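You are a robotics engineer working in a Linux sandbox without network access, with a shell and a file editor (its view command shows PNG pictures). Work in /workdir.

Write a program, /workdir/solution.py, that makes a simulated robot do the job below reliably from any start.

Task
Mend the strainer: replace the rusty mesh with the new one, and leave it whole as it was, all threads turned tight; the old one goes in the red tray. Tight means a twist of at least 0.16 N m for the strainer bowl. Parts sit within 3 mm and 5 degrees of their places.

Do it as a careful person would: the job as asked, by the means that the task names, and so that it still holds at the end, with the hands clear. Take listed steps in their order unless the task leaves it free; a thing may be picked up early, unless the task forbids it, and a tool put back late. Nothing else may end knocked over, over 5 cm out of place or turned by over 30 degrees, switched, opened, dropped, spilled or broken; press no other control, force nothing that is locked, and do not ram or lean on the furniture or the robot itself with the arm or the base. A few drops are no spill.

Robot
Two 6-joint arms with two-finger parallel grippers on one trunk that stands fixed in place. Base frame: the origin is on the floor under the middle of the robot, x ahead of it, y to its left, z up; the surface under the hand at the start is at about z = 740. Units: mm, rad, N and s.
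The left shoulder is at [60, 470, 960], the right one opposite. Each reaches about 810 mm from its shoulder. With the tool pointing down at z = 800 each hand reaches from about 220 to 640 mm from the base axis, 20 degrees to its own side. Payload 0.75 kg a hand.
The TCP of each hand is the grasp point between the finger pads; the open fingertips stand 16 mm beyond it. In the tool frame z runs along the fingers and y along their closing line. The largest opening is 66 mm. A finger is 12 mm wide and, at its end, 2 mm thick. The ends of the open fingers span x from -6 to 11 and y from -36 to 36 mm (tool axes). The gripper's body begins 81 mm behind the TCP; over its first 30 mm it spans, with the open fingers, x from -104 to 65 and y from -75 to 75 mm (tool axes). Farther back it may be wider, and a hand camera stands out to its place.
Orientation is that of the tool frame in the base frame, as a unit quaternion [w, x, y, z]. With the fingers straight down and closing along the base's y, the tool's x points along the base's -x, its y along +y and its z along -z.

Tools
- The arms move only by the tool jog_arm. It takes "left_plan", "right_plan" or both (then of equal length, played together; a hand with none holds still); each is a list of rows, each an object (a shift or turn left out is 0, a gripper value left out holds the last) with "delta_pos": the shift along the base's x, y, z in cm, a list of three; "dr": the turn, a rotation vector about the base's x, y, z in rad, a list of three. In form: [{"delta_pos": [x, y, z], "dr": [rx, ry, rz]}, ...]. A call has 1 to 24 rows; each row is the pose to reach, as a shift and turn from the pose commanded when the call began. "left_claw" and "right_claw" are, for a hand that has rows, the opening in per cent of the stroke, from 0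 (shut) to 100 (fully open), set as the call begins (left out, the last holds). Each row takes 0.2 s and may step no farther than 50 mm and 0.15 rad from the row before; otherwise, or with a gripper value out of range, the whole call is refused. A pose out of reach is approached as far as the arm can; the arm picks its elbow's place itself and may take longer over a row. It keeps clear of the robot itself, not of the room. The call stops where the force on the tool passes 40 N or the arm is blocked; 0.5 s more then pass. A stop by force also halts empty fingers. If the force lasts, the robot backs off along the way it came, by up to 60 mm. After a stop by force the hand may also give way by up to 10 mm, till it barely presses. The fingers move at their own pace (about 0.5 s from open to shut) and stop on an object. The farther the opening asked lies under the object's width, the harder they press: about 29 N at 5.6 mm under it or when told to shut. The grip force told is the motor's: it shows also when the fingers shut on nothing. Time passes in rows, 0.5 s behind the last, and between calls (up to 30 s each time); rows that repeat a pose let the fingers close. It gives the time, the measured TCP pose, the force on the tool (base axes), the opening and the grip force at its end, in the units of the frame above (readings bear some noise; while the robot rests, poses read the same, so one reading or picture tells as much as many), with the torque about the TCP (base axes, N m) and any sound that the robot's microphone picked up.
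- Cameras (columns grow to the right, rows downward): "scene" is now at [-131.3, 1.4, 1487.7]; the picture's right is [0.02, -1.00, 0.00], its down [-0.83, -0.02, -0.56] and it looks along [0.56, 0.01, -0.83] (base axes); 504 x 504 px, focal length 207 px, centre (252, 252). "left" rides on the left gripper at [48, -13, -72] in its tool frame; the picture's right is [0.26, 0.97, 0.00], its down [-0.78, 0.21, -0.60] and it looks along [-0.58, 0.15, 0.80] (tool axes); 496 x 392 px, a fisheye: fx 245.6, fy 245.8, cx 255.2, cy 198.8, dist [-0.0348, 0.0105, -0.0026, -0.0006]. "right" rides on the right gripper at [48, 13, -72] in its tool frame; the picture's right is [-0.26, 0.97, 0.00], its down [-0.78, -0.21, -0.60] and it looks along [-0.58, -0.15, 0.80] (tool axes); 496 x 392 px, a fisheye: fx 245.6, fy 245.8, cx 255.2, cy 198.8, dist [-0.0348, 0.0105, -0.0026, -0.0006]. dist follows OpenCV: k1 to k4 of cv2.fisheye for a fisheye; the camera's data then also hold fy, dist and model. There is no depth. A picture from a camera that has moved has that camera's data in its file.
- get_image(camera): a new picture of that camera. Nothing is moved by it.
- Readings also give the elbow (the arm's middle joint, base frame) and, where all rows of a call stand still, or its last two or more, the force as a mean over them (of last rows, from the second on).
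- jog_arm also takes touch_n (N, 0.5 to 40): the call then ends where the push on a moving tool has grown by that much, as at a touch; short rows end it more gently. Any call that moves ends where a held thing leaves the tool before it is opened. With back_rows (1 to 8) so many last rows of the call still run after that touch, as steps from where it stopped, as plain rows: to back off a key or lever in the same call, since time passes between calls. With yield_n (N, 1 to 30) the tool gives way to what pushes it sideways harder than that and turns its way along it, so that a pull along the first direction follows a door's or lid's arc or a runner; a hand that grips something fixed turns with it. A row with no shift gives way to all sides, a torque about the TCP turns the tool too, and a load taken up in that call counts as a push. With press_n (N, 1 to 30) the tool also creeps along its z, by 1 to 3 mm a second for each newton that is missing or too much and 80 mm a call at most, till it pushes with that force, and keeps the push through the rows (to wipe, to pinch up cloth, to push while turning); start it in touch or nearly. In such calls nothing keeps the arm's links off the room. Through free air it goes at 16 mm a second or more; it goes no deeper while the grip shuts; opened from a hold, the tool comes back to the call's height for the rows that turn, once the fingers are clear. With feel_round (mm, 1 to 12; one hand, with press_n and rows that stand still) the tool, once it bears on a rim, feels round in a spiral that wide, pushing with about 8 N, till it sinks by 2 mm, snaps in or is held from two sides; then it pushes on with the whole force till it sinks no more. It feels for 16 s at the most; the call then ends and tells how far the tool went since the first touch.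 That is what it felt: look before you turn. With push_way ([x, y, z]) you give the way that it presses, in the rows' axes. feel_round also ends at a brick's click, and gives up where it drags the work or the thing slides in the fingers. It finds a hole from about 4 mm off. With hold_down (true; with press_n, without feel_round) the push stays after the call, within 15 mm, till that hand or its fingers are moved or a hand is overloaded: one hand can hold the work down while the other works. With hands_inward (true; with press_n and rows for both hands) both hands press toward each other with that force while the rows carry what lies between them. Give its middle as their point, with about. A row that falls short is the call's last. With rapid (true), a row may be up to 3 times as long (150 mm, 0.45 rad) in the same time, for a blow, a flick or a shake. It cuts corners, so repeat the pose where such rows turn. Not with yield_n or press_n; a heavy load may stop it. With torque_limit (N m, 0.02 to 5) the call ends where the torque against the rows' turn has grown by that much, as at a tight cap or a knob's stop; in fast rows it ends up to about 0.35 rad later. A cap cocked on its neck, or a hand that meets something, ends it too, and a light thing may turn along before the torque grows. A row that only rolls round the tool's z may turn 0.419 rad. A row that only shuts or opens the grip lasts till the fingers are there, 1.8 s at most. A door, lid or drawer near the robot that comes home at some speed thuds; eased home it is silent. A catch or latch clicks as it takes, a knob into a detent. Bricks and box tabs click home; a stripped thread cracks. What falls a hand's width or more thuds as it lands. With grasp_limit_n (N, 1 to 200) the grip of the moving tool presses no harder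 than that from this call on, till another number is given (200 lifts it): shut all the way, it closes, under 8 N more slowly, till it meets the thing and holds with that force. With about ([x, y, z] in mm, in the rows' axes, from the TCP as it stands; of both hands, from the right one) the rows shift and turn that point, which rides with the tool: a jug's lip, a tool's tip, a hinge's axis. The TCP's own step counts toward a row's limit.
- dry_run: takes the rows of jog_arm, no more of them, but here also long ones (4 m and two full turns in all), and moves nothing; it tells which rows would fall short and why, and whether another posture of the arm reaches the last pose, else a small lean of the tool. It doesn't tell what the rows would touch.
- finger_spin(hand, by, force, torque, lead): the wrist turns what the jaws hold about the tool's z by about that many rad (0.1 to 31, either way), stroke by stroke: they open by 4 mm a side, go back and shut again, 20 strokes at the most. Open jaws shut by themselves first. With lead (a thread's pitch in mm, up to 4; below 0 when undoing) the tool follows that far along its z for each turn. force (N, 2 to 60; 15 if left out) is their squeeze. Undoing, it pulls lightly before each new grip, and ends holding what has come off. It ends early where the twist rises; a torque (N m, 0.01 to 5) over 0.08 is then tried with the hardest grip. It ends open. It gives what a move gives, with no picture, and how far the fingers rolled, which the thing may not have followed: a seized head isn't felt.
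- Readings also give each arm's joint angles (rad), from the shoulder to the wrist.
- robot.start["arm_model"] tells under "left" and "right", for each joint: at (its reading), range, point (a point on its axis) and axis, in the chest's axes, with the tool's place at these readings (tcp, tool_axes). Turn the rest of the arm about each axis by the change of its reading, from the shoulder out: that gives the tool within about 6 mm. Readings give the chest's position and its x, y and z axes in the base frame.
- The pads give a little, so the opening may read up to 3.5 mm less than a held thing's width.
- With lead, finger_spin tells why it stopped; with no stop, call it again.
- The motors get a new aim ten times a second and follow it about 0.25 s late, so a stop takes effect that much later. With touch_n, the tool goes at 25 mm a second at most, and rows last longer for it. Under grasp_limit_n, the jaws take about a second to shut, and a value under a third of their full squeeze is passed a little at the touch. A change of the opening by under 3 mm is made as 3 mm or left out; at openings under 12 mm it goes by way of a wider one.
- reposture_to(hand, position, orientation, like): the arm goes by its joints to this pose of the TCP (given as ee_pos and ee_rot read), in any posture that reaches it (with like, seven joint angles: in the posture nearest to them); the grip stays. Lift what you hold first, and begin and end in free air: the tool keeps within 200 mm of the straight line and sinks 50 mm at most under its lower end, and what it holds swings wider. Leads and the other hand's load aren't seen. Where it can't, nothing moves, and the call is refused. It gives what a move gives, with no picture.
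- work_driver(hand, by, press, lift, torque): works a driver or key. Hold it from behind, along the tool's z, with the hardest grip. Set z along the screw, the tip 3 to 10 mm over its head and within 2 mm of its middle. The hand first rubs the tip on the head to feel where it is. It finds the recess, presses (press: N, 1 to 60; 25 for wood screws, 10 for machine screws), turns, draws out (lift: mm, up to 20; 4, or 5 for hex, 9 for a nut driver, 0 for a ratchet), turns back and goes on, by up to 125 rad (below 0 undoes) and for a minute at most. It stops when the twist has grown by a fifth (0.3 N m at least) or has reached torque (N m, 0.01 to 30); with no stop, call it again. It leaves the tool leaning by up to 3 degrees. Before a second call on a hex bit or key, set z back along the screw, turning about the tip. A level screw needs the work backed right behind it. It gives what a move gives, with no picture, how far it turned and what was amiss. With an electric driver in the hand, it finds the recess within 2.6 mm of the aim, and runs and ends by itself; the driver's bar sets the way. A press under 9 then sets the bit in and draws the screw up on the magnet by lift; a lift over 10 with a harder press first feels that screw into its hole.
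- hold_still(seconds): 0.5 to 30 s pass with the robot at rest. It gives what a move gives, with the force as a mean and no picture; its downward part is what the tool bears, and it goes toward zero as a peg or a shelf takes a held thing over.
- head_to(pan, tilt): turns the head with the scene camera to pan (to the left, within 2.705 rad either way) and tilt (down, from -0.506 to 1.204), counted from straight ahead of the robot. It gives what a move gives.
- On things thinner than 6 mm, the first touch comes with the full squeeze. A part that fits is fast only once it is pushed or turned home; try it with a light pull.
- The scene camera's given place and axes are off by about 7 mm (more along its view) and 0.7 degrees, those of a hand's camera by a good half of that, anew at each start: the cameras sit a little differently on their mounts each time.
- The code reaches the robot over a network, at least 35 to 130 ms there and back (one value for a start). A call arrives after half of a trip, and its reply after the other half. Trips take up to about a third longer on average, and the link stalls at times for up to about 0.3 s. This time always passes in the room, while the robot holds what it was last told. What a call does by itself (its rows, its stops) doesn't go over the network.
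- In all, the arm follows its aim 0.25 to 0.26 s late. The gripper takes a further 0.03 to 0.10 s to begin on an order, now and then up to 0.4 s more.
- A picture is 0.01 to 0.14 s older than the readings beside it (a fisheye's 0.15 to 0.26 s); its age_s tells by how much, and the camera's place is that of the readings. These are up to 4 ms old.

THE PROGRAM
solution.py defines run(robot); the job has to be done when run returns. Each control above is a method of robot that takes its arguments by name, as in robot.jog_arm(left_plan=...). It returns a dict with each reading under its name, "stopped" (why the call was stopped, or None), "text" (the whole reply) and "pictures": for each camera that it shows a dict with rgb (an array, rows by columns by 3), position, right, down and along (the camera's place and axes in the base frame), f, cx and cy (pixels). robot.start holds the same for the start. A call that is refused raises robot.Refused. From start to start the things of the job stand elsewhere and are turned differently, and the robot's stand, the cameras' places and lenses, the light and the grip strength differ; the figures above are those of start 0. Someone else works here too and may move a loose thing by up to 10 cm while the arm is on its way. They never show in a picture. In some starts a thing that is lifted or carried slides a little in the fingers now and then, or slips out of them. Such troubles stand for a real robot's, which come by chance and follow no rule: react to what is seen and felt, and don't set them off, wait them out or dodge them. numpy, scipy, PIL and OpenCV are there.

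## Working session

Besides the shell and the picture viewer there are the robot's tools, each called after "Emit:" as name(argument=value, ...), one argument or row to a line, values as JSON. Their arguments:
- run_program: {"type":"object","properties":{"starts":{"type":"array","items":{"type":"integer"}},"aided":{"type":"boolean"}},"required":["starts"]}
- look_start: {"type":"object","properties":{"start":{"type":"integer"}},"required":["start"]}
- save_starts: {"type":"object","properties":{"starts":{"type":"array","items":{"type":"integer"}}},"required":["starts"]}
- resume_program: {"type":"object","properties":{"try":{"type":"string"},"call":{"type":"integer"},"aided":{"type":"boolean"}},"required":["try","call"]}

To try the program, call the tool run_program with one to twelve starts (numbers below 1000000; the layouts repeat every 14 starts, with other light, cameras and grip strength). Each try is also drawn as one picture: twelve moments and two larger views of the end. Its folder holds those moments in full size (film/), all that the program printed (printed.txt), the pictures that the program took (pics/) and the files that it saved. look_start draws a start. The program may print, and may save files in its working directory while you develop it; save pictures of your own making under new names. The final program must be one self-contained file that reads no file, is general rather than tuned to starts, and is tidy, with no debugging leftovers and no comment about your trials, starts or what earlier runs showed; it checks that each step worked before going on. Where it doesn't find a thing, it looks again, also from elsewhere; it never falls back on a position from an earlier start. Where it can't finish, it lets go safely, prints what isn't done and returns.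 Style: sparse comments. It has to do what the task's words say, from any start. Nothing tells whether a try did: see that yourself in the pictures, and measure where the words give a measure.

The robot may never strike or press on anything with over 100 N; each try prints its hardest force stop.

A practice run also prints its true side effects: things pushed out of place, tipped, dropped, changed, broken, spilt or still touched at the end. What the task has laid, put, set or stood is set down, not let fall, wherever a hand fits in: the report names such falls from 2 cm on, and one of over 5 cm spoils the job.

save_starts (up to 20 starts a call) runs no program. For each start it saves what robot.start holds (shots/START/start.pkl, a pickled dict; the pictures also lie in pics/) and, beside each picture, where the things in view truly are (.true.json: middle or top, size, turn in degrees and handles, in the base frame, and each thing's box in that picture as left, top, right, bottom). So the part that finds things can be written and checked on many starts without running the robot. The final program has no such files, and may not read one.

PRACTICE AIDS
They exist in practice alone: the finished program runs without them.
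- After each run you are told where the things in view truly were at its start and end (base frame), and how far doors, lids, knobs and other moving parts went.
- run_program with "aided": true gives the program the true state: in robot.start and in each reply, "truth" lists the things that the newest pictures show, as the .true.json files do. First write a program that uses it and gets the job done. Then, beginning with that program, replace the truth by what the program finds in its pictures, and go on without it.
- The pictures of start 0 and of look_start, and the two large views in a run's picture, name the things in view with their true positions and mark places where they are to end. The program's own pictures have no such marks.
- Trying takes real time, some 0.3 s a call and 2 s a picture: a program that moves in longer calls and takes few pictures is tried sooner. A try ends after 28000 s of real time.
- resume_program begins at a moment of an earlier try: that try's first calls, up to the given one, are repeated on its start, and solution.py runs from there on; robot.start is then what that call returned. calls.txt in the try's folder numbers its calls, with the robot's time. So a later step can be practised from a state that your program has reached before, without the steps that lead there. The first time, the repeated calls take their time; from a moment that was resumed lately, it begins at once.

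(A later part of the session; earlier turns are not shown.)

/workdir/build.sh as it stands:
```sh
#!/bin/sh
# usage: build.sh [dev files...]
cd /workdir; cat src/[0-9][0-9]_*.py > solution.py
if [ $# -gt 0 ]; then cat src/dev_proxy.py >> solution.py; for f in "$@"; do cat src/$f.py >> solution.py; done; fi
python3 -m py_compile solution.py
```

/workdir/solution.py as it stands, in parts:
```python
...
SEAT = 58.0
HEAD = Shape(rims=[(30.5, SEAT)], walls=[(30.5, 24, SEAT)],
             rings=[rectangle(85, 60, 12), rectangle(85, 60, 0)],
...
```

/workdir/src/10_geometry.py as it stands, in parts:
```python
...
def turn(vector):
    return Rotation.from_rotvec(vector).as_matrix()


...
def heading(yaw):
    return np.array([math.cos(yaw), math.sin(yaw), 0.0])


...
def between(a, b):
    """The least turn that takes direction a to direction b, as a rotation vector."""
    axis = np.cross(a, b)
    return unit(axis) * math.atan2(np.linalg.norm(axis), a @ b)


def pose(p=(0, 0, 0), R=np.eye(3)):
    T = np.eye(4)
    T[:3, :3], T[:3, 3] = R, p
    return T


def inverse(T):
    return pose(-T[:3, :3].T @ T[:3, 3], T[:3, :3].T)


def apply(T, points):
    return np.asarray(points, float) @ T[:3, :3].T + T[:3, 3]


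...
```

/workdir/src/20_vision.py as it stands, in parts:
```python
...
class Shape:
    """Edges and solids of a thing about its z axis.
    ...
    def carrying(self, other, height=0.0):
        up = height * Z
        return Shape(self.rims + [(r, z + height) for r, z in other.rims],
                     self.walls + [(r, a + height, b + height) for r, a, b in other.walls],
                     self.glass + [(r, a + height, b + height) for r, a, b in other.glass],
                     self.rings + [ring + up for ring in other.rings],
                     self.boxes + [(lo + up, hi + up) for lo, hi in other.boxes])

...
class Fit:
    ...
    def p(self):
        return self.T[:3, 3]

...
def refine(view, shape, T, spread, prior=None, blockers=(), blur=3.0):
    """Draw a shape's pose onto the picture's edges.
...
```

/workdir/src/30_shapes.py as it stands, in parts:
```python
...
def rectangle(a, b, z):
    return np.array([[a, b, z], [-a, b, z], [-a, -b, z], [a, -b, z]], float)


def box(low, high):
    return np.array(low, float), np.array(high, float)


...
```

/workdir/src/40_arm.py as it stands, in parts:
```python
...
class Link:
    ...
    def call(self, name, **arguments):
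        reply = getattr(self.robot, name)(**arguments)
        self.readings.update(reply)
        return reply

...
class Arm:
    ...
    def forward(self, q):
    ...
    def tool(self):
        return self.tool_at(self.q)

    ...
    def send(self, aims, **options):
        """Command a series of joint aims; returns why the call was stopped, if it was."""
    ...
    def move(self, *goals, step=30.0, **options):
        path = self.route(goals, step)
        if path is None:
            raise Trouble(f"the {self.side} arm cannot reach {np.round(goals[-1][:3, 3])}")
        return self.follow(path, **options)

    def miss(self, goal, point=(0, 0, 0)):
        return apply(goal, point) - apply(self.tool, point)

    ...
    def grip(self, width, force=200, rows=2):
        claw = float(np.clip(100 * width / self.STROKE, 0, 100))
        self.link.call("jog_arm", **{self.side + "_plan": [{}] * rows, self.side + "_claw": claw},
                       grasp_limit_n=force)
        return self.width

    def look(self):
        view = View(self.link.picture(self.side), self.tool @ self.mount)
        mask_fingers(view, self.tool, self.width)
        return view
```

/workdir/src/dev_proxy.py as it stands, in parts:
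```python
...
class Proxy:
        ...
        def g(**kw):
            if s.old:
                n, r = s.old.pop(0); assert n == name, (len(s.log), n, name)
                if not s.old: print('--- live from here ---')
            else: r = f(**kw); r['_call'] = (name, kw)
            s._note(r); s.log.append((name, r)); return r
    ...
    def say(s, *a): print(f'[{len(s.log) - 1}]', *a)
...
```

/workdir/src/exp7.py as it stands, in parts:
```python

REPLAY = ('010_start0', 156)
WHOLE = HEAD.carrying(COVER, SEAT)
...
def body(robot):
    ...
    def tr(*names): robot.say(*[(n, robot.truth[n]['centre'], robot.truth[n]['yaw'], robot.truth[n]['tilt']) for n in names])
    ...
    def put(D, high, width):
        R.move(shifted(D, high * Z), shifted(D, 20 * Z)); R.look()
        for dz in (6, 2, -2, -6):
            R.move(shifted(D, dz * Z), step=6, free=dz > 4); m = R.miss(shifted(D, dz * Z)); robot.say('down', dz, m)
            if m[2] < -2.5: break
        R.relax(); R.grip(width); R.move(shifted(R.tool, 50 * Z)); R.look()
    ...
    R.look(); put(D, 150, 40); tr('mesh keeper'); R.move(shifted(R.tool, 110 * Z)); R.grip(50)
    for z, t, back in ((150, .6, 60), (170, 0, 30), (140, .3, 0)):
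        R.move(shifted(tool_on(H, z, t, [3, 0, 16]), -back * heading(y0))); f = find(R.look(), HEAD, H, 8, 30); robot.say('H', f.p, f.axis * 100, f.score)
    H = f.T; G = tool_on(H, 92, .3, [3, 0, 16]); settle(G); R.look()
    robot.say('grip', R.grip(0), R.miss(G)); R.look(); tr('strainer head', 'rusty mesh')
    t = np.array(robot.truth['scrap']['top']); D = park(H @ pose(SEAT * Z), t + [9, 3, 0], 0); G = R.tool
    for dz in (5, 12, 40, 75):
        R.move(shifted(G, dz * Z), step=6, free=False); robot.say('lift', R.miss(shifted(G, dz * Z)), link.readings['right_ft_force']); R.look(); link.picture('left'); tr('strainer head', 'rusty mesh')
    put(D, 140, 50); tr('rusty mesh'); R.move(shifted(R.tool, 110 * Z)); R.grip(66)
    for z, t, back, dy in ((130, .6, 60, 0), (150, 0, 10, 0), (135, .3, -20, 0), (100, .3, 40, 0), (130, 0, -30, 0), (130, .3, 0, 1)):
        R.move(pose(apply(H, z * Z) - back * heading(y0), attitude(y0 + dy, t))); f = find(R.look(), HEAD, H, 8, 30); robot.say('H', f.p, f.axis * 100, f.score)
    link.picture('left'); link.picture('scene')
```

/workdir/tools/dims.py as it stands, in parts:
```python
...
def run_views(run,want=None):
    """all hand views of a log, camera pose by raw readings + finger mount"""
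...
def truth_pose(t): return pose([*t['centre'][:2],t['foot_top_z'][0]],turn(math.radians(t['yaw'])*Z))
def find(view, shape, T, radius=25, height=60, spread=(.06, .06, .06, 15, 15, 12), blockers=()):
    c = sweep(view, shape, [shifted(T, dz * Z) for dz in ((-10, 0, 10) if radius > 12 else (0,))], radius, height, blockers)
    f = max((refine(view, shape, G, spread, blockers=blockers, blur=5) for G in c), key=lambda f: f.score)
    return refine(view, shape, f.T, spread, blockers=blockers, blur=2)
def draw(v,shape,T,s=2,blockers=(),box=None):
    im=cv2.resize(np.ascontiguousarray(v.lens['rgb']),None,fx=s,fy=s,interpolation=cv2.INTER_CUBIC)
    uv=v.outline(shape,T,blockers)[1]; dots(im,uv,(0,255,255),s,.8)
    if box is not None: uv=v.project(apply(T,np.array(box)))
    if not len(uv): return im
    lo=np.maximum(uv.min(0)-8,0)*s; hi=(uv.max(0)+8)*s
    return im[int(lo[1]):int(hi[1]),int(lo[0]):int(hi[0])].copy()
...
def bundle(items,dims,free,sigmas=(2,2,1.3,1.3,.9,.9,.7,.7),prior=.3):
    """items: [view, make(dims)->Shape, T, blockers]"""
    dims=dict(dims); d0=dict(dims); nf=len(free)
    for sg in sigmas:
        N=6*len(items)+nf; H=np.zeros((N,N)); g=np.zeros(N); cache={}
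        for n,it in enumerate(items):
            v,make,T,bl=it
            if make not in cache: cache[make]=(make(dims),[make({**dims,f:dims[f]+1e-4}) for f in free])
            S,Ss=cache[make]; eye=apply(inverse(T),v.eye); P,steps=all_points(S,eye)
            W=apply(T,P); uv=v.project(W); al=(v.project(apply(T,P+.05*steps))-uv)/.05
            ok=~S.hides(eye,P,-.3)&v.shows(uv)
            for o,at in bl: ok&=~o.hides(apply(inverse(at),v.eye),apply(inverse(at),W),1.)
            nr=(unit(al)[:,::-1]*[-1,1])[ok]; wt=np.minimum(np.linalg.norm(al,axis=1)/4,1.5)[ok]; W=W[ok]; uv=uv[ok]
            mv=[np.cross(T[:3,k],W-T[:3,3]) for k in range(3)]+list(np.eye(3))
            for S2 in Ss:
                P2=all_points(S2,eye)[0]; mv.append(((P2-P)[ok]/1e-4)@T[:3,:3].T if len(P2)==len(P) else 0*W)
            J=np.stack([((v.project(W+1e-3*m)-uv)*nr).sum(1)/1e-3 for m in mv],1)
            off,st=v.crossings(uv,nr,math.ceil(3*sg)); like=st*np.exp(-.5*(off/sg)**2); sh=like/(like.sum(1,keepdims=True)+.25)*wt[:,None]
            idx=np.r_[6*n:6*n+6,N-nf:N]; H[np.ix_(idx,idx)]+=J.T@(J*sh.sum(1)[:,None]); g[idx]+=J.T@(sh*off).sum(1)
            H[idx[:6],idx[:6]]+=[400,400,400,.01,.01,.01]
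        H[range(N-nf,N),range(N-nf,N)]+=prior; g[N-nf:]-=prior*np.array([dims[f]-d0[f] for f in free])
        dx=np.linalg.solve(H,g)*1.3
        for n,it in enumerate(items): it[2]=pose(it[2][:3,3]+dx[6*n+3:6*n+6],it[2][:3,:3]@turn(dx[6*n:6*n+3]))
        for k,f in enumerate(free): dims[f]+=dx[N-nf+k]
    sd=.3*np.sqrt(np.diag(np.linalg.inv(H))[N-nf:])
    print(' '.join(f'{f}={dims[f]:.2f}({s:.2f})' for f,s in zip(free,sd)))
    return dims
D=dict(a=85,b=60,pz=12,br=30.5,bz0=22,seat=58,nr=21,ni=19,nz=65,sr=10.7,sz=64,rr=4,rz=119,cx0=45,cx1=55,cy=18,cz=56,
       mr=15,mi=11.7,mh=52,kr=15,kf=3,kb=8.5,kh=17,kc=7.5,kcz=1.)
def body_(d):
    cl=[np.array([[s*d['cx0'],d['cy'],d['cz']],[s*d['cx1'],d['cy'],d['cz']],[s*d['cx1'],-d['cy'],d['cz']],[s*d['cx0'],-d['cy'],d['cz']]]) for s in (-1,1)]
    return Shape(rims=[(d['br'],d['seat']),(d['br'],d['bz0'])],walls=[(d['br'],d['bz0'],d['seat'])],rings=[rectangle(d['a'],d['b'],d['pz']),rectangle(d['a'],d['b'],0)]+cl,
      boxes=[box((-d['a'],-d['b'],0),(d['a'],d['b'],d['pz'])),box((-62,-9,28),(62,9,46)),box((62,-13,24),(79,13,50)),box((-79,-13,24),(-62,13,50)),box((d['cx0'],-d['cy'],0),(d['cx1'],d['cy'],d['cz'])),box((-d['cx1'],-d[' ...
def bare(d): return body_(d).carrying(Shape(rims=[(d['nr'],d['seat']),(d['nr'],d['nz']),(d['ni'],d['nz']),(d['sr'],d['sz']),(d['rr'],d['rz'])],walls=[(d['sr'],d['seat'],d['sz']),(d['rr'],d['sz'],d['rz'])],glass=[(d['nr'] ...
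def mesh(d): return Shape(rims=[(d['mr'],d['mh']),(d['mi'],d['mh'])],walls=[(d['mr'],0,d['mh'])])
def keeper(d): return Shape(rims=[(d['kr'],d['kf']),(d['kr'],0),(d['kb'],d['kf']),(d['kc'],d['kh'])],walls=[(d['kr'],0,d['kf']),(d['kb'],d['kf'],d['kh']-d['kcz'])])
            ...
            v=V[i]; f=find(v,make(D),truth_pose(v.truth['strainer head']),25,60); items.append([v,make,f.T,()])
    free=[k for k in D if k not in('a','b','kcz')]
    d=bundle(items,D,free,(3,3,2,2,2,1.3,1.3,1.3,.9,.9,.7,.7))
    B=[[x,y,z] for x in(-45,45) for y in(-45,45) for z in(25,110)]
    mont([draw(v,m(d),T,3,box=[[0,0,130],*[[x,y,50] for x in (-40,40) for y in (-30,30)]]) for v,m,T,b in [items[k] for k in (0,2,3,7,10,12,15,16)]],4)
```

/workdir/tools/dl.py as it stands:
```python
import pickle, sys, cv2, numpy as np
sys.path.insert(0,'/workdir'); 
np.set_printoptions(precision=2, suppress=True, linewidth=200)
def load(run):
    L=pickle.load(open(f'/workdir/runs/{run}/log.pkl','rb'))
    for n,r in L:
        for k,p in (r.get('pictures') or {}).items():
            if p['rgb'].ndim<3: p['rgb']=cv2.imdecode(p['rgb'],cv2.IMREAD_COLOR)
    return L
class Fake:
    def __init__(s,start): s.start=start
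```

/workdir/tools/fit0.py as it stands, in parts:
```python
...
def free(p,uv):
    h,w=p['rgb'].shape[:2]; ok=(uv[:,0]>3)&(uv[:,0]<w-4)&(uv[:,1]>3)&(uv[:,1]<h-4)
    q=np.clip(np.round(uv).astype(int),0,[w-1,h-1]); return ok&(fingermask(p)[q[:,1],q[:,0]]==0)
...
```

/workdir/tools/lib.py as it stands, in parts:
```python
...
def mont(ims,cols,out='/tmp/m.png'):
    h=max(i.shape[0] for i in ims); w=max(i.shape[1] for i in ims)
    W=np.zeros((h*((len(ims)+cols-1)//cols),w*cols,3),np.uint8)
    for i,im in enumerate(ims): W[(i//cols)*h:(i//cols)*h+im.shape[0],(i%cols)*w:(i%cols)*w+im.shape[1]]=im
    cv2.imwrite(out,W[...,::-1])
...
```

View /tmp/m.png

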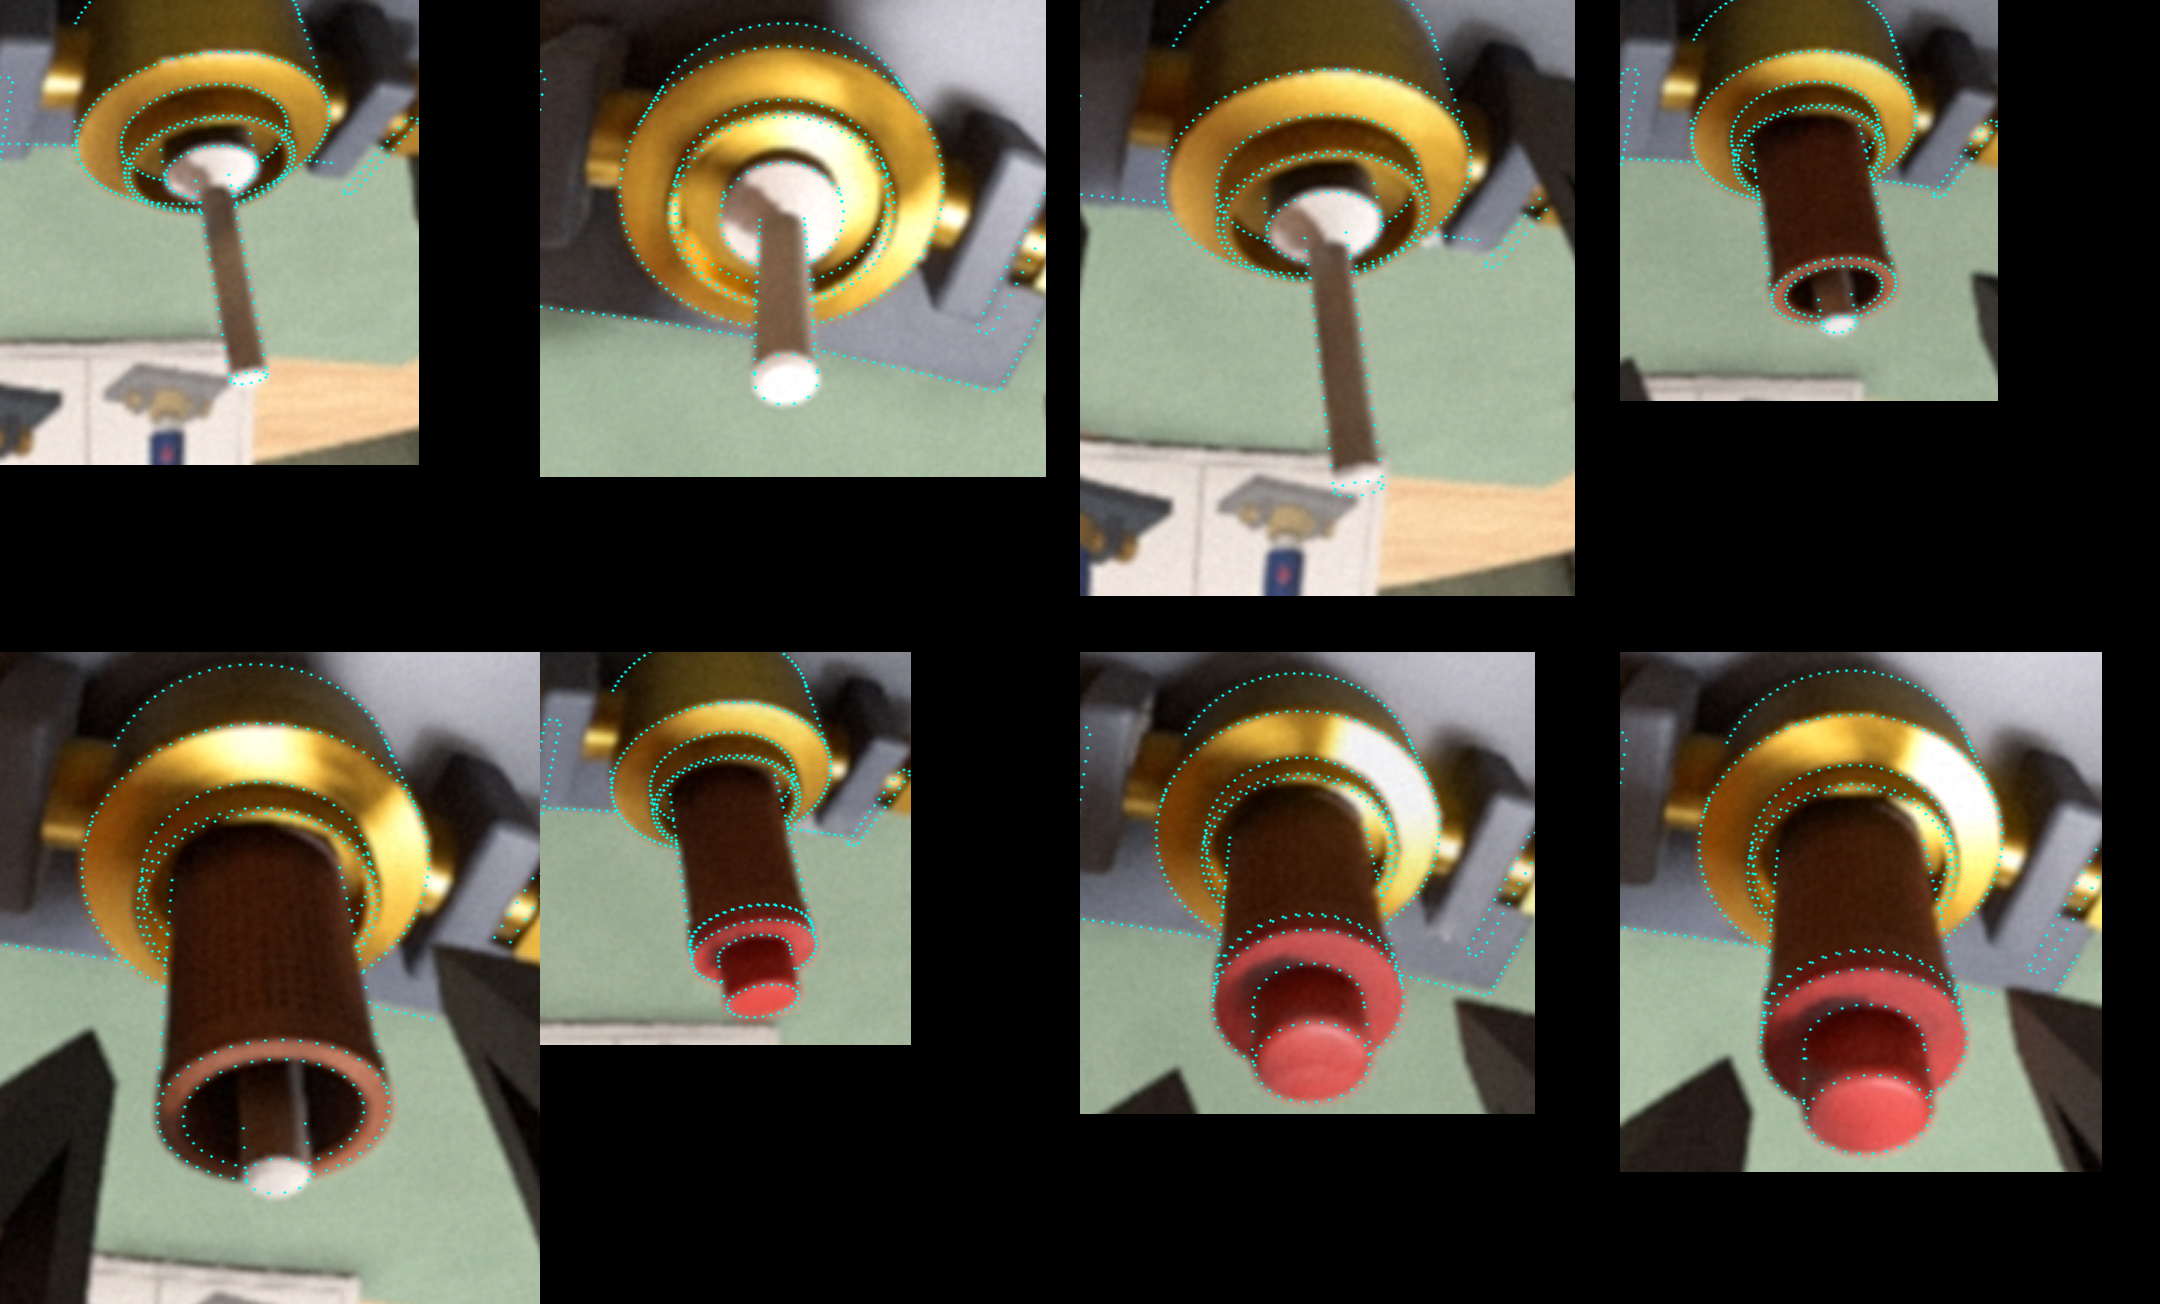

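```bash
cd /workdir && python3 - <<'EOF'
s=open('tools/dims.py').read()
s=s.replace("br=30.5,bz0=22,seat=58,nr=21,ni=19,nz=65,sr=10.7,sz=64,rr=4,rz=119,cx0=45,cx1=55,cy=18,cz=56","br=31,bz0=24,seat=58,nr=20.4,ni=19.2,nz=66,sr=11,sz=67,rr=4,rz=119,cx0=39,cx1=49,cy=18,cz=56")
s=s.replace("kr=15,kf=3,kb=8.5,kh=17,kc=7.5","kr=15.2,kf=4,kb=8.8,kh=17,kc=8.4")
s=s.replace("box((-62,-9,28),(62,9,46)),box((62,-13,24),(79,13,50)),box((-79,-13,24),(-62,13,50))","box((-58,-9,28),(58,9,46)),box((56,-13,24),(73,13,50)),box((-73,-13,24),(-56,13,50))")
s=s.replace("free=[k for k in D if k not in('a','b','kcz')]","free=[k for k in D if k not in('kcz','pz','seat','a','b')]")
s=s.replace("(3,3,2,2,2,1.3,1.3,1.3,.9,.9,.7,.7))","(3,3,2,2,2,1.3,1.3,1.3,.9,.9,.7,.7)); d=bundle(items,d,free+['seat','pz','b'],(.9,.9,.7,.7,.7,.7))")
s=s[:s.index("    mont([draw")]+"    mont([draw(v,m(d),T,2) for v,m,T,b in [items[k] for k in (0,1,3,4,8,13)]],3)\n"
open('tools/dims.py','w').write(s)
EOF
python3 tools/dims.py
```

```text
br=30.01(0.01) bz0=19.24(0.08) nr=19.27(0.01) ni=18.68(0.01) nz=66.48(0.03) sr=10.64(0.02) sz=68.73(0.05) rr=3.73(0.01) rz=119.38(0.03) cx0=39.90(0.02) cx1=51.74(0.02) cy=20.71(0.02) cz=50.91(0.03) mr=14.12(0.01) mi=10.94(0.02) mh=52.91(0.03) kr=14.42(0.01) kf=3.92(0.03) kb=8.40(0.02) kh=16.15(0.03) kc=7.88(0.02)
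br=30.35(0.01) bz0=19.46(0.10) nr=19.41(0.01) ni=19.14(0.01) nz=66.39(0.09) sr=10.77(0.02) sz=68.72(0.10) rr=3.80(0.01) rz=119.64(0.09) cx0=40.50(0.02) cx1=52.35(0.02) cy=21.00(0.02) cz=50.92(0.09) mr=14.38(0.01) mi=11.15(0.02) mh=53.07(0.03) kr=14.73(0.02) kf=4.00(0.03) kb=8.57(0.02) kh=16.46(0.04) kc=8.09(0.02) seat=58.00(0.09) pz=13.93(0.08) b=59.73(0.02)
```

View /tmp/m.png

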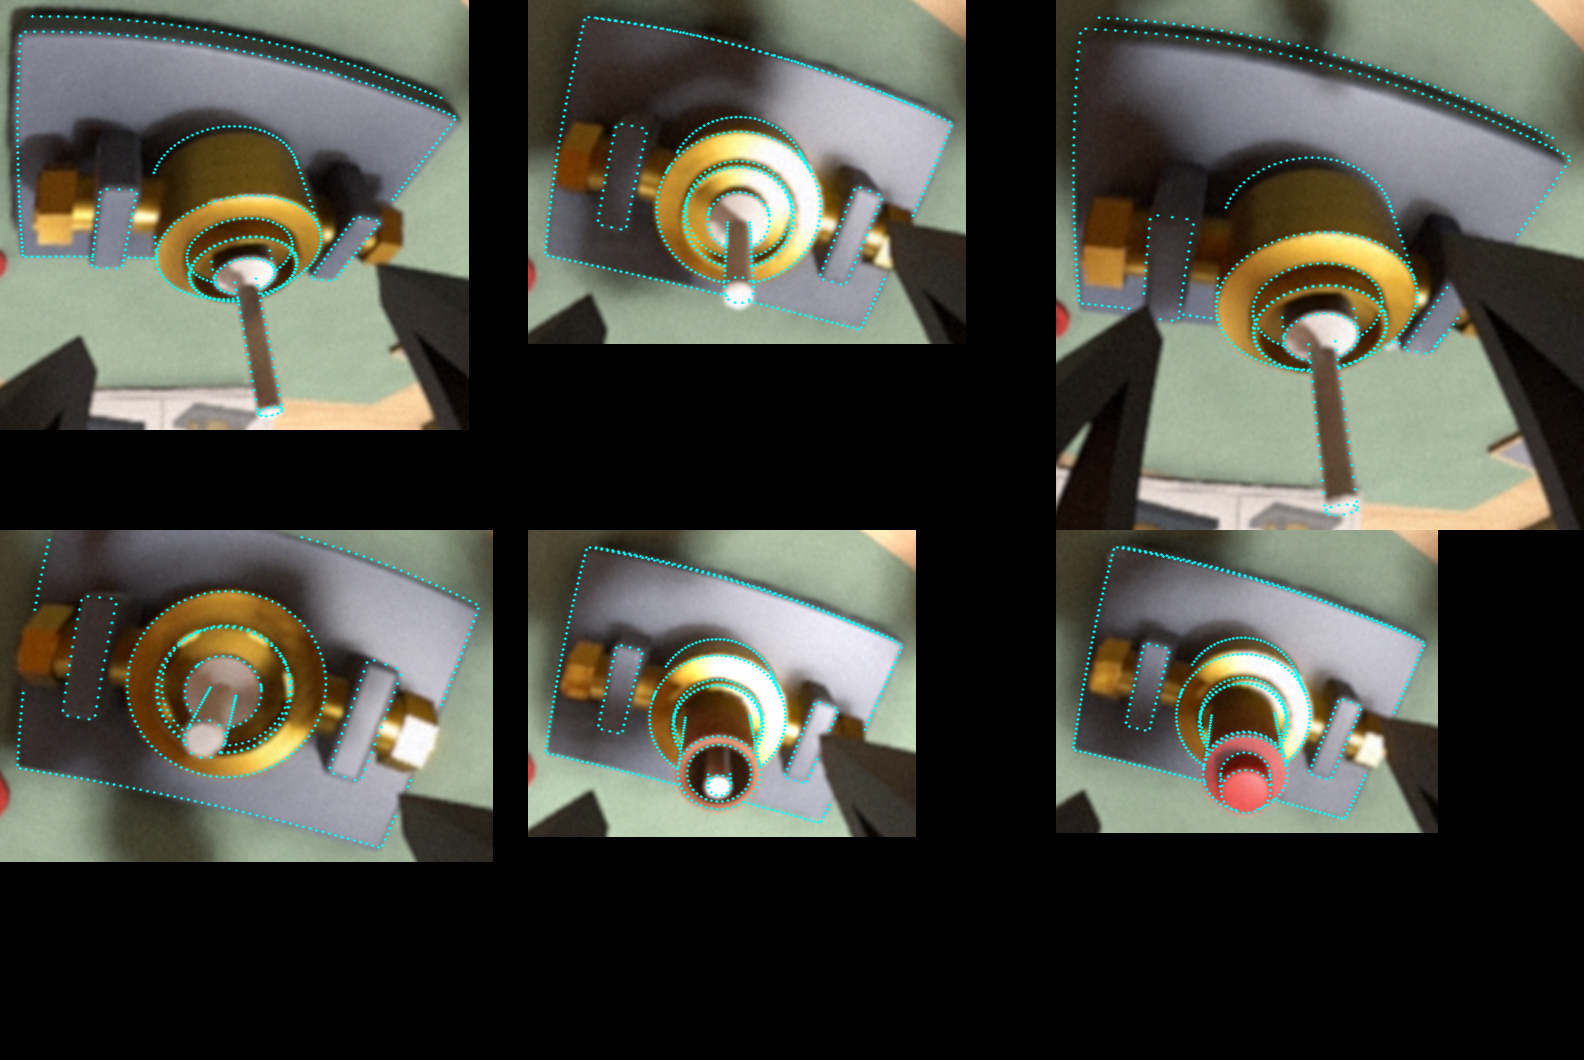

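```bash
cd /workdir && python3 - <<'EOF'
s=open('tools/dims.py').read()
s=s.replace("            S,Ss=cache[make];","            f0=v.lens.setdefault('f0',(v.lens['f'],v.lens['fy'])); k=1+dims.get('f'+v.side[0],0)/100; v.lens['f'],v.lens['fy']=f0[0]*k,f0[1]*k\n            S,Ss=cache[make];")
s=s.replace("            off,st=v.crossings","            if 'f'+v.side[0] in free: J[:,6+free.index('f'+v.side[0])]=((uv-[v.lens['cx'],v.lens['cy']])*nr).sum(1)/100\n            off,st=v.crossings")
s=s.replace("D=dict(a=85,b=60,pz=12,br=31,bz0=24,seat=58,nr=20.4,ni=19.2,nz=66,sr=11,sz=67,rr=4,rz=119,cx0=39,cx1=49,cy=18,cz=56,","D=dict(fr=0,fl=0,a0=85,b0=60,mw=14.8,nb=20.4,a=85,b=60,pz=14,br=31.2,bz0=20,seat=58,nr=20.2,ni=19,nz=66,sr=11,sz=68,rr=4,rz=119,cx0=41,cx1=53,cy=21.5,cz=51,")
s=s.replace("rectangle(d['a'],d['b'],0)]","rectangle(d['a0'],d['b0'],0)]").replace("walls=[(d['mr'],0,d['mh'])]","walls=[(d['mw'],0,d['mh'])]").replace("(d['nr'],d['seat']),(d['nr'],d['nz']),(d['ni'],d['nz'])","(d['nb'],d['seat']),(d['nr'],d['nz'])")
a=s.index("    free=[k for k in D")
s=s[:a]+'''    free=[k for k in D if k not in('kcz','seat','mr','mh','rz','kh','ni','fl')]
    d=bundle(items,D,free,(2,2,2,1.3,1.3,1.3,1.3)+(.9,)*10+(.7,)*8)
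    d=bundle(items,d,[k for k in D if k not in('kcz','seat','mr','ni','fl')],(.9,)*8+(.7,)*8)
    d['fr']=0; d=bundle(items,d,[k for k in D if k not in('kcz','seat','mr','ni','fl','fr')],(.9,)*8+(.7,)*8)
'''
open('tools/dims.py','w').write(s)
EOF
python3 tools/dims.py; python3 - <<'EOF'
import pickle
for s in (0,1,2,7,1003):
    d=pickle.load(open(f'/workdir/shots/{s}/start.pkl','rb')); print(s,[(k,p['f'],p['cx'],p['cy'],p.get('fy'),p.get('dist')) for k,p in d['pictures'].items() if k!='left'])
EOF
```

```text
fr=-0.15(0.08) a0=82.15(0.11) b0=62.17(0.05) mw=14.34(0.01) nb=20.77(0.01) a=84.84(0.05) b=58.79(0.03) pz=17.16(0.05) br=30.79(0.01) bz0=25.08(0.07) nr=20.00(0.01) nz=66.93(0.03) sr=10.91(0.02) sz=68.00(0.55) rr=3.94(0.01) cx0=40.64(0.02) cx1=52.83(0.03) cy=20.84(0.02) cz=50.99(0.03) mi=11.54(0.02) kr=15.02(0.02) kf=4.00(0.55) kb=8.63(0.02) kc=8.32(0.02)
fr=-0.11(0.08) a0=81.71(0.11) b0=62.46(0.07) mw=14.38(0.02) nb=20.78(0.02) a=85.22(0.08) b=58.99(0.05) pz=17.01(0.06) br=30.89(0.03) bz0=25.04(0.07) nr=20.08(0.02) nz=67.14(0.03) sr=10.96(0.02) sz=68.37(0.05) rr=3.96(0.01) rz=119.14(0.06) cx0=40.78(0.04) cx1=53.03(0.05) cy=20.91(0.02) cz=51.02(0.03) mi=11.56(0.02) mh=52.44(0.05) kr=15.06(0.02) kf=4.27(0.04) kb=8.74(0.02) kh=17.05(0.04) kc=8.32(0.02)
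a0=81.59(0.12) b0=62.48(0.06) mw=14.39(0.02) nb=20.80(0.02) a=85.25(0.07) b=59.00(0.05) pz=16.99(0.05) br=30.91(0.03) bz0=25.03(0.07) nr=20.09(0.02) nz=67.16(0.03) sr=10.97(0.02) sz=68.38(0.05) rr=3.96(0.01) rz=119.20(0.06) cx0=40.79(0.04) cx1=53.04(0.05) cy=20.92(0.02) cz=51.04(0.03) mi=11.58(0.02) mh=52.51(0.05) kr=15.07(0.02) kf=4.27(0.04) kb=8.76(0.02) kh=17.05(0.04) kc=8.31(0.02)
0 [('scene', 206.9, 252.0, 252.0, None, None), ('right', 245.6, 255.2, 198.8, 245.8, array([-0.0348,  0.0105, -0.0026, -0.0006]))]
1 [('scene', 237.3, 252.0, 252.0, None, None), ('right', 245.6, 255.2, 198.8, 245.8, array([-0.0348,  0.0105, -0.0026, -0.0006]))]
2 [('scene', 211.6, 252.0, 252.0, None, None), ('right', 245.6, 255.2, 198.8, 245.8, array([-0.0348,  0.0105, -0.0026, -0.0006]))]
7 [('scene', 224.0, 252.0, 252.0, None, None), ('right', 245.6, 255.2, 198.8, 245.8, array([-0.0348,  0.0105, -0.0026, -0.0006]))]
1003 [('scene', 201.1, 252.0, 252.0, None, None), ('right', 245.6, 255.2, 198.8, 245.8, array([-0.0348,  0.0105, -0.0026, -0.0006]))]
```

```bash
cd /workdir && cat > tools/dims2.py <<'EOF'
from dims import *
D.update(a=85,b=59.5,pz=16,br=30.9,bz0=25,cx0=40.8,cx1=53,cy=20.9,cz=51,vr=29,vw=29,vz=98,vc=27,vcz=102,vk=10.3,vkb=10.5,vh=116,vz0=0,z0=0)
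def cover(d): return Shape(rims=[(d['vw'],d['vz0']),(d['vr'],d['vz']),(d['vc'],d['vcz']),(d['vk'],d['vh']),(d['vkb'],d['vcz'])],walls=[(d['vw'],d['vz0'],d['vz']),(d['vkb'],d['vcz'],d['vh']-1)],boxes=[box((-19,-19,90),(19,19,d['vcz']))])
def whole(d): return body_(d).carrying(cover(d),58)
allit=[]
for run in ('007_start1','007_start7','007_start10','007_start18'):
    V,arms=run_views(run); items=[]
    for i,v in V.items():
        f=find(v,whole(D),truth_pose(v.truth['strainer head']),30,100); items.append([v,whole,f.T,()])
    d=bundle(items,D,[k for k in 'a b a0 b0 pz br bz0 cx0 cx1 cy cz vr vz vc vcz vk vkb vz0 fr fl'.split()],(2,2,1.3,1.3,1.3)+(.9,)*6+(.7,)*6)
mont([draw(v,m(d),T,2) for v,m,T,b in [items[k] for k in (0,3,11,13,15,16)]],6)
EOF
cd tools && python3 dims2.py
```

```text
a=84.54(0.04) b=59.99(0.03) a0=86.99(0.06) b0=58.18(0.16) pz=15.77(0.06) br=31.51(0.02) bz0=25.00(0.55) cx0=40.34(0.04) cx1=52.40(0.04) cy=21.37(0.04) cz=50.09(0.06) vr=29.54(0.02) vz=97.25(0.03) vc=27.38(0.02) vcz=100.74(0.03) vk=10.40(0.02) vkb=10.55(0.02) vz0=-0.49(0.07) fr=-0.09(0.12) fl=0.41(0.22)
a=84.83(0.04) b=59.95(0.03) a0=88.45(0.06) b0=57.99(0.13) pz=14.98(0.06) br=31.55(0.02) bz0=25.00(0.55) cx0=40.39(0.04) cx1=52.63(0.04) cy=21.78(0.04) cz=49.63(0.06) vr=29.59(0.02) vz=97.19(0.03) vc=27.43(0.02) vcz=100.68(0.03) vk=10.35(0.02) vkb=10.54(0.02) vz0=-1.45(0.07) fr=-0.52(0.12) fl=1.50(0.21)
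a=85.47(0.05) b=59.77(0.03) a0=85.51(0.09) b0=59.76(0.06) pz=13.45(0.07) br=31.55(0.03) bz0=25.00(0.55) cx0=40.87(0.04) cx1=53.23(0.04) cy=21.11(0.04) cz=48.30(0.07) vr=29.64(0.02) vz=97.05(0.03) vc=27.48(0.02) vcz=100.45(0.03) vk=10.35(0.02) vkb=10.58(0.02) vz0=-1.92(0.09) fr=0.79(0.13) fl=3.93(0.22)
a=85.76(0.05) b=59.51(0.03) a0=84.78(0.26) b0=60.63(0.05) pz=13.89(0.07) br=31.79(0.02) bz0=25.00(0.55) cx0=40.88(0.04) cx1=53.46(0.04) cy=21.44(0.04) cz=48.63(0.06) vr=29.59(0.02) vz=97.25(0.03) vc=27.42(0.02) vcz=100.65(0.03) vk=10.20(0.02) vkb=10.49(0.02) vz0=-1.81(0.09) fr=0.30(0.12) fl=1.68(0.23)
```

View /tmp/m.png

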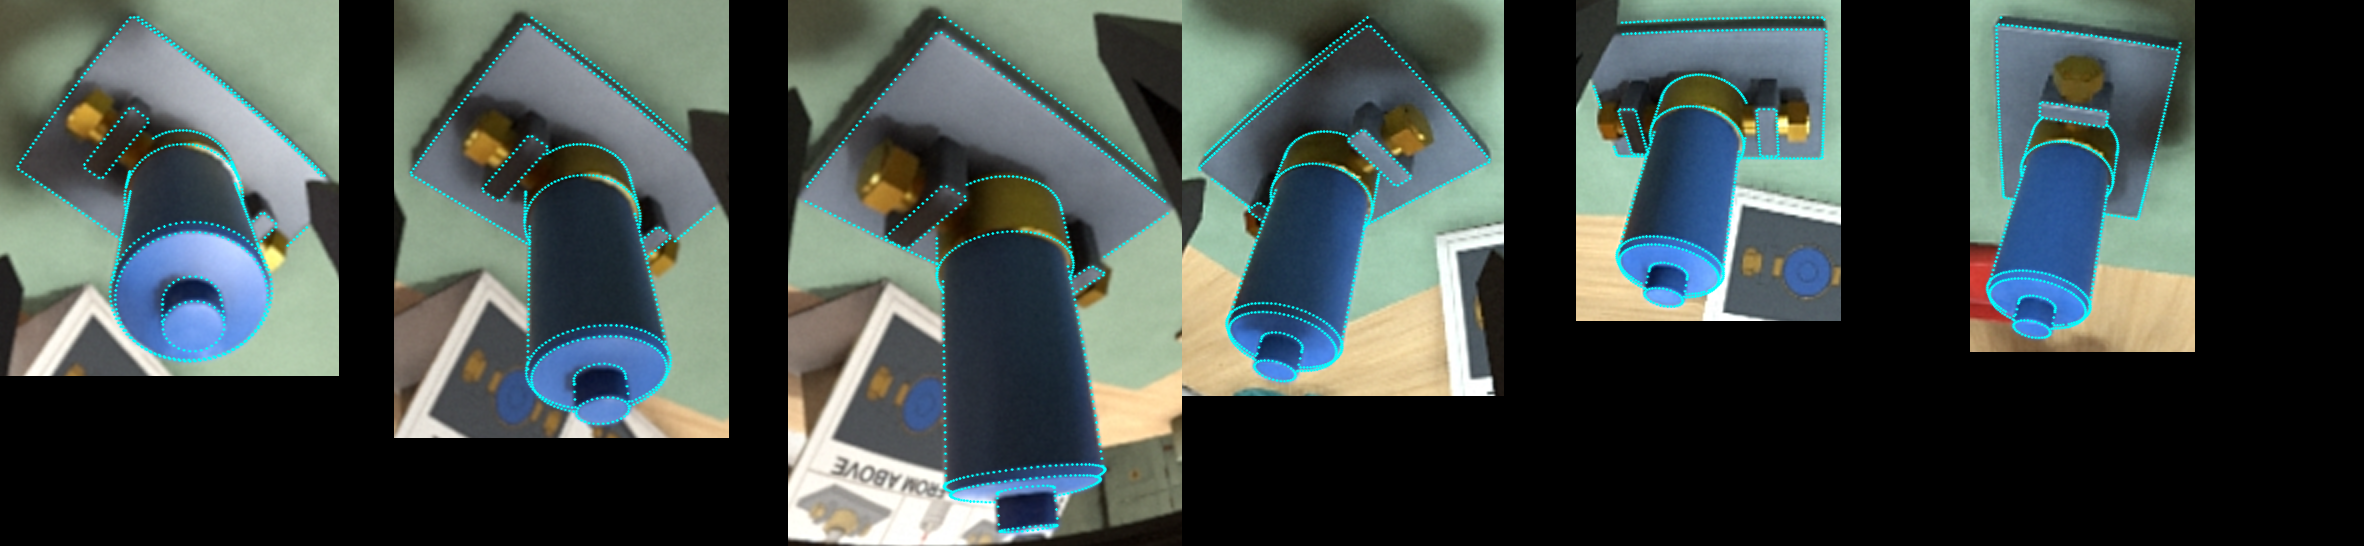

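```bash
cd /workdir
cp src/30_shapes.py /tmp/old_shapes.py
cat > src/30_shapes.py <<'EOF'


# ---------------------------------------------------------------- the things (mm, from each one's foot)

def rectangle(a, b, z, x=0.0):
    return np.array([[x + a, b, z], [x - a, b, z], [x - a, -b, z], [x + a, -b, z]], float)


def box(low, high):
    return np.array(low, float), np.array(high, float)


SEAT, NECK_TOP, SPIGOT_TOP, ROD_TOP = 58.0, 67.0, 68.3, 119.0
BODY = Shape(rims=[(31, SEAT), (31, 24.5)], walls=[(31, 24.5, SEAT)],
             rings=[rectangle(84.6, 59.5, 16), rectangle(85, 60, 0),
                    rectangle(6.1, 21, 51, 46.7), rectangle(6.1, 21, 51, -46.7)],
             boxes=[box((-84.6, -59.5, 0), (84.6, 59.5, 16)), box((-58, -9, 28), (58, 9, 46)),
                    box((56, -13, 24), (75, 13, 50)), box((-75, -13, 24), (-56, 13, 50)),
                    box((40.6, -21, 0), (52.8, 21, 51)), box((-52.8, -21, 0), (-40.6, 21, 51))])
BARE = BODY.carrying(Shape(rims=[(20.8, SEAT), (20.1, NECK_TOP), (11, SPIGOT_TOP), (3.96, ROD_TOP)],
                           walls=[(11, SEAT, SPIGOT_TOP), (3.96, SPIGOT_TOP, ROD_TOP)],
                           glass=[(20.1, SEAT, NECK_TOP)]))
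TUBE = Shape(rims=[(15, 52.3), (11.55, 52.3), (15, 0)], walls=[(14.4, 0, 52.3)])
HAT = Shape(rims=[(15.05, 4.2), (15.05, 0), (8.7, 4.2), (8.3, 17)], walls=[(15.05, 0, 4.2), (8.7, 4.2, 16)])
SLEEVE = Shape(rims=[(29, 0), (29, 97.5), (27, 101), (10.4, 101), (10.3, 116)],
               walls=[(29, 0, 97.5), (10.4, 101, 115)], boxes=[box((-19, -19, 90), (19, 19, 101))])
EOF
python3 - <<'EOF'
s=open('/workdir/src/exp7.py').read()
old=open('/tmp/old_shapes.py').read(); old=old[old.index('HEAD = Shape'):]
s=old+s.replace("('010_start0', 156)","('011_start0', 237)")
s=s[:s.index("    put(D, 140, 50); tr('rusty mesh')")]
s+='''    np.set_printoptions(precision=1)
    grasp = inverse(G) @ H @ pose(SEAT * Z)
    def measure(part, grasp, shape, H):
        v = R.look(); T = R.tool
        p = refine(v, part, T @ grasp, [.05, .05, 1e-3, 2, 2, 2], blur=5)
        h = find(v, shape, H, 8, 60, blockers=[(part, p.T)])
        rel = inverse(h.T) @ p.T; g = inverse(T) @ p.T; out = turn(-y0 * Z)
        robot.say('  rel', out @ h.T[:3, :3] @ rel[:3, 3], 'tilt', np.degrees(out @ h.T[:3, :3] @ rel[:3, 2])[:2], 'grasp', g[:3, 3], np.degrees(g[:3, 2]), 'H', h.p, 'sc %.2f %.2f' % (p.score, h.score), link.readings['right_ft_force'])
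        return g, h.T, rel
    def over(H, grasp, z, off=(0, 0)):
        P = R.tool @ grasp
        return pose(apply(H, z * Z) + turn(y0 * Z) @ np.r_[off, 0], turn(between(P[:3, 2], H[:3, 2])) @ P[:3, :3]) @ inverse(grasp)
    def go(G, free=True, **kw):
        t = R.trim.copy(); R.move(G, free=free, **kw); R.trim = (R.trim + t) / 2
    grasp, H, rel = measure(TUBE, grasp, BARE, H)
    go(over(H, grasp, 124)); grasp, H, rel = measure(TUBE, grasp, BARE, H)
    for off, how in (((0, 0), ''), ((0, 0), ''), ((1.5, 0), 'dither'), ((0, -2), 'dither'), ((-2, 1), 'feel')):
        robot.say('=== try', off, how)
        go(over(H, grasp, 78, off), step=10); grasp, H, rel = measure(TUBE, grasp, BARE, H)
        go(over(H, grasp, 73, off)); grasp, H, rel = measure(TUBE, grasp, BARE, H)
        G = over(H, grasp, 64, off); go(G, False, step=3); measure(TUBE, grasp, BARE, H); tr('strainer head', 'rusty mesh')
        if R.miss(G)[2] < -2.5:
            if how == 'feel':
                r = link.call('jog_arm', right_plan=[{}] * 2, press_n=8, feel_round=4, push_way=[0, 0, -1]); robot.say(r['stopped'], {k: v for k, v in r.items() if not k.startswith(('left', 'chest', 'text', 'truth', 'pict', '_'))})
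                measure(TUBE, grasp, BARE, H); tr('strainer head', 'rusty mesh'); R.grip(45); robot.say(R.tool[:3, 3]); link.call('hold_still', seconds=1); robot.say(R.tool[:3, 3]); break
            for rad in (1.5, 3, 4.5):
                J = R.forward(R.q)[1]; M = np.linalg.inv(J[:2, 3:5]); a0 = R.aim
                for half in (0, 1):
                    R.send([a0 + np.r_[0, 0, 0, M @ (rad * heading(a)[:2]), 0] for a in np.arange(1, 5) * math.pi / 4 + half * math.pi]); robot.say('dither', rad, R.miss(G), link.readings['right_ft_force'])
                R.send([a0]); robot.say('dither', rad, R.miss(G))
                if R.miss(G)[2] > -2: break
        G = over(H, grasp, 55); go(G, False, step=3); robot.say('home', R.miss(G)); grasp, H, rel = measure(TUBE, grasp, BARE, H); tr('strainer head', 'rusty mesh')
        go(over(H, grasp, 95), step=8)
'''
open('/workdir/src/exp8.py','w').write(s)
EOF
./build.sh exp8
```

```text
(no output)
```

Emit:
resume_program(
  try="011_start0",
  call=237,
  aided=true,
)

```text
start 0: the program ran to its end; ended at 388 s after 51 calls; force stops 0; side effects: wf worn is still touched; picture: runs/012_start0/film.png
truly, at the start (base frame, mm): strainer head middle [438.0, -96.0, 799.0], turned -75.0 degrees; new mesh middle [422.0, 277.0, 774.0], turned 112.0 degrees; strainer cover middle [438.0, -96.0, 856.0], turned -75.0 degrees; scrap top [426.0, -339.0, 744.0], turned -69.0 degrees; strainer board middle [460.0, 268.0, 744.0], turned -100.0 degrees; red tray middle [426.0, -339.0, 755.0], turned -69.0 degrees
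truly, at the end (base frame, mm): strainer head middle [431.0, -101.0, 799.0], turned -77.0 degrees; new mesh middle [422.0, 277.0, 774.0], turned 112.0 degrees; mesh keeper middle [537.0, -189.0, 748.0], turned -90.0 degrees; strainer bowl middle [493.0, -252.0, 786.0], turned -111.0 degrees; strainer cover middle [582.0, -250.0, 798.0], turned -98.0 degrees; rusty mesh middle [429.0, -102.0, 858.0], turned -79.0 degrees; scrap top [426.0, -339.0, 744.0], turned -69.0 degrees; red tray middle [426.0, -339.0, 755.0], turned -69.0 degrees; strainer board middle [460.0, 268.0, 744.0], turned -100.0 degrees; leaflet middle [798.0, -93.0, 873.0], turned -78.0 degrees
71 [0.8, 0.4, 4.9]
[262]   rel [ 1.6 -0.6 73.3] tilt [0.7 0.5] grasp [14.5  0.3 47.7] [-20.9  -0.7 -53.3] H [ 436.7 -100.2  741.3] sc 0.78 0.69 [-0.5, -0.1, 3.4]
[264]   rel [ 2.4  0.5 68.4] tilt [2.5 0.7] grasp [15.9  0.  47.2] [-23.3  -0.4 -52.4] H [ 436.9 -100.2  741.1] sc 0.76 0.68 [0.4, -1.5, 7.7]
[264] ('strainer head', [431.0, -101.0, 799.0], -77.0, 0) ('rusty mesh', [433.0, -99.0, 834.0], -78.0, 2)
[265] dither 1.5 [-0.  -0.4 -0.1] [-2.9, -4.3, 1.6]
[266] dither 1.5 [ 0.2 -0.4 -0. ] [-3.6, -4.4, 1.9]
[267] dither 1.5 [ 0.5 -0.3  0.2]
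[268] home [-1.4 -2.1 -4.3]
[269]   rel [ 1.3  0.2 58.7] tilt [3.8 0.9] grasp [16.2 -0.2 47.2] [-24.4  -0.2 -51.9] H [ 437.  -100.   741.8] sc 0.75 0.66 [1.5, 1.2, 9.9]
[269] ('strainer head', [431.0, -101.0, 799.0], -77.0, 0) ('rusty mesh', [432.0, -100.0, 825.0], -78.0, 3)
[270] === try (0, -2) dither
[272]   rel [ 1.2 -0.5 80.8] tilt [0.7 0.1] grasp [16.8  0.  46.8] [-24.8  -0.3 -51.6] H [ 436.5 -100.4  742.1] sc 0.82 0.71 [1.0, 0.2, 3.5]
[274]   rel [ 0.1 -2.1 72.4] tilt [0.9 0.6] grasp [17.  -0.  46.7] [-24.9  -0.3 -51.6] H [ 436.4 -100.7  742.2] sc 0.76 0.71 [-3.4, -4.1, 2.1]
[276]   rel [ 1.5 -0.3 65. ] tilt [0.9 0.5] grasp [16.7 -0.  47.1] [-24.9  -0.4 -51.6] H [ 436.5 -100.2  742. ] sc 0.75 0.67 [0.6, -0.3, 4.2]
[276] ('strainer head', [431.0, -101.0, 799.0], -77.0, 0) ('rusty mesh', [431.0, -101.0, 831.0], -78.0, 0)
[277] home [-0.6 -0.3 -2.8]
[278]   rel [ 1.9 -0.3 57.9] tilt [0.6 0.7] grasp [16.5 -0.1 46.9] [-24.8  -0.2 -51.7] H [ 436.5 -100.4  742.1] sc 0.74 0.67 [-0.5, -0.6, 8.2]
[278] ('strainer head', [431.0, -101.0, 799.0], -77.0, 0) ('rusty mesh', [431.0, -101.0, 824.0], -78.0, 0)
[279] === try (-2, 1) feel
[281]   rel [-0.7  0.4 79.9] tilt [0.6 0.2] grasp [17.2  0.1 46.7] [-25.3  -0.4 -51.4] H [ 436.5 -100.7  742.1] sc 0.80 0.69 [1.2, 0.7, 4.1]
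[283]   rel [-0.9  1.1 74.4] tilt [0.5 0.2] grasp [17.2  0.1 46.6] [-25.2  -0.4 -51.4] H [ 436.5 -100.4  741.7] sc 0.79 0.71 [2.2, 0.6, 4.4]
[285]   rel [-0.2  0.2 65.4] tilt [0.2 0.6] grasp [17.   0.  46.5] [-24.9  -0.3 -51.6] H [ 436.3 -100.1  742.1] sc 0.72 0.69 [0.7, -0.2, 3.7]
[285] ('strainer head', [431.0, -101.0, 799.0], -77.0, 0) ('rusty mesh', [430.0, -102.0, 831.0], -79.0, 1)
[286] home [-0.4 -0.6 -3.3]
[287]   rel [ 1.9 -0.1 58.2] tilt [0.5 1. ] grasp [17.  -0.3 46.5] [-25.3   0.  -51.4] H [ 436.4 -100.4  742. ] sc 0.69 0.66 [-8.2, -9.0, 7.1]
[287] ('strainer head', [431.0, -101.0, 799.0], -77.0, 0) ('rusty mesh', [431.0, -101.0, 824.0], -79.0, 0)
```

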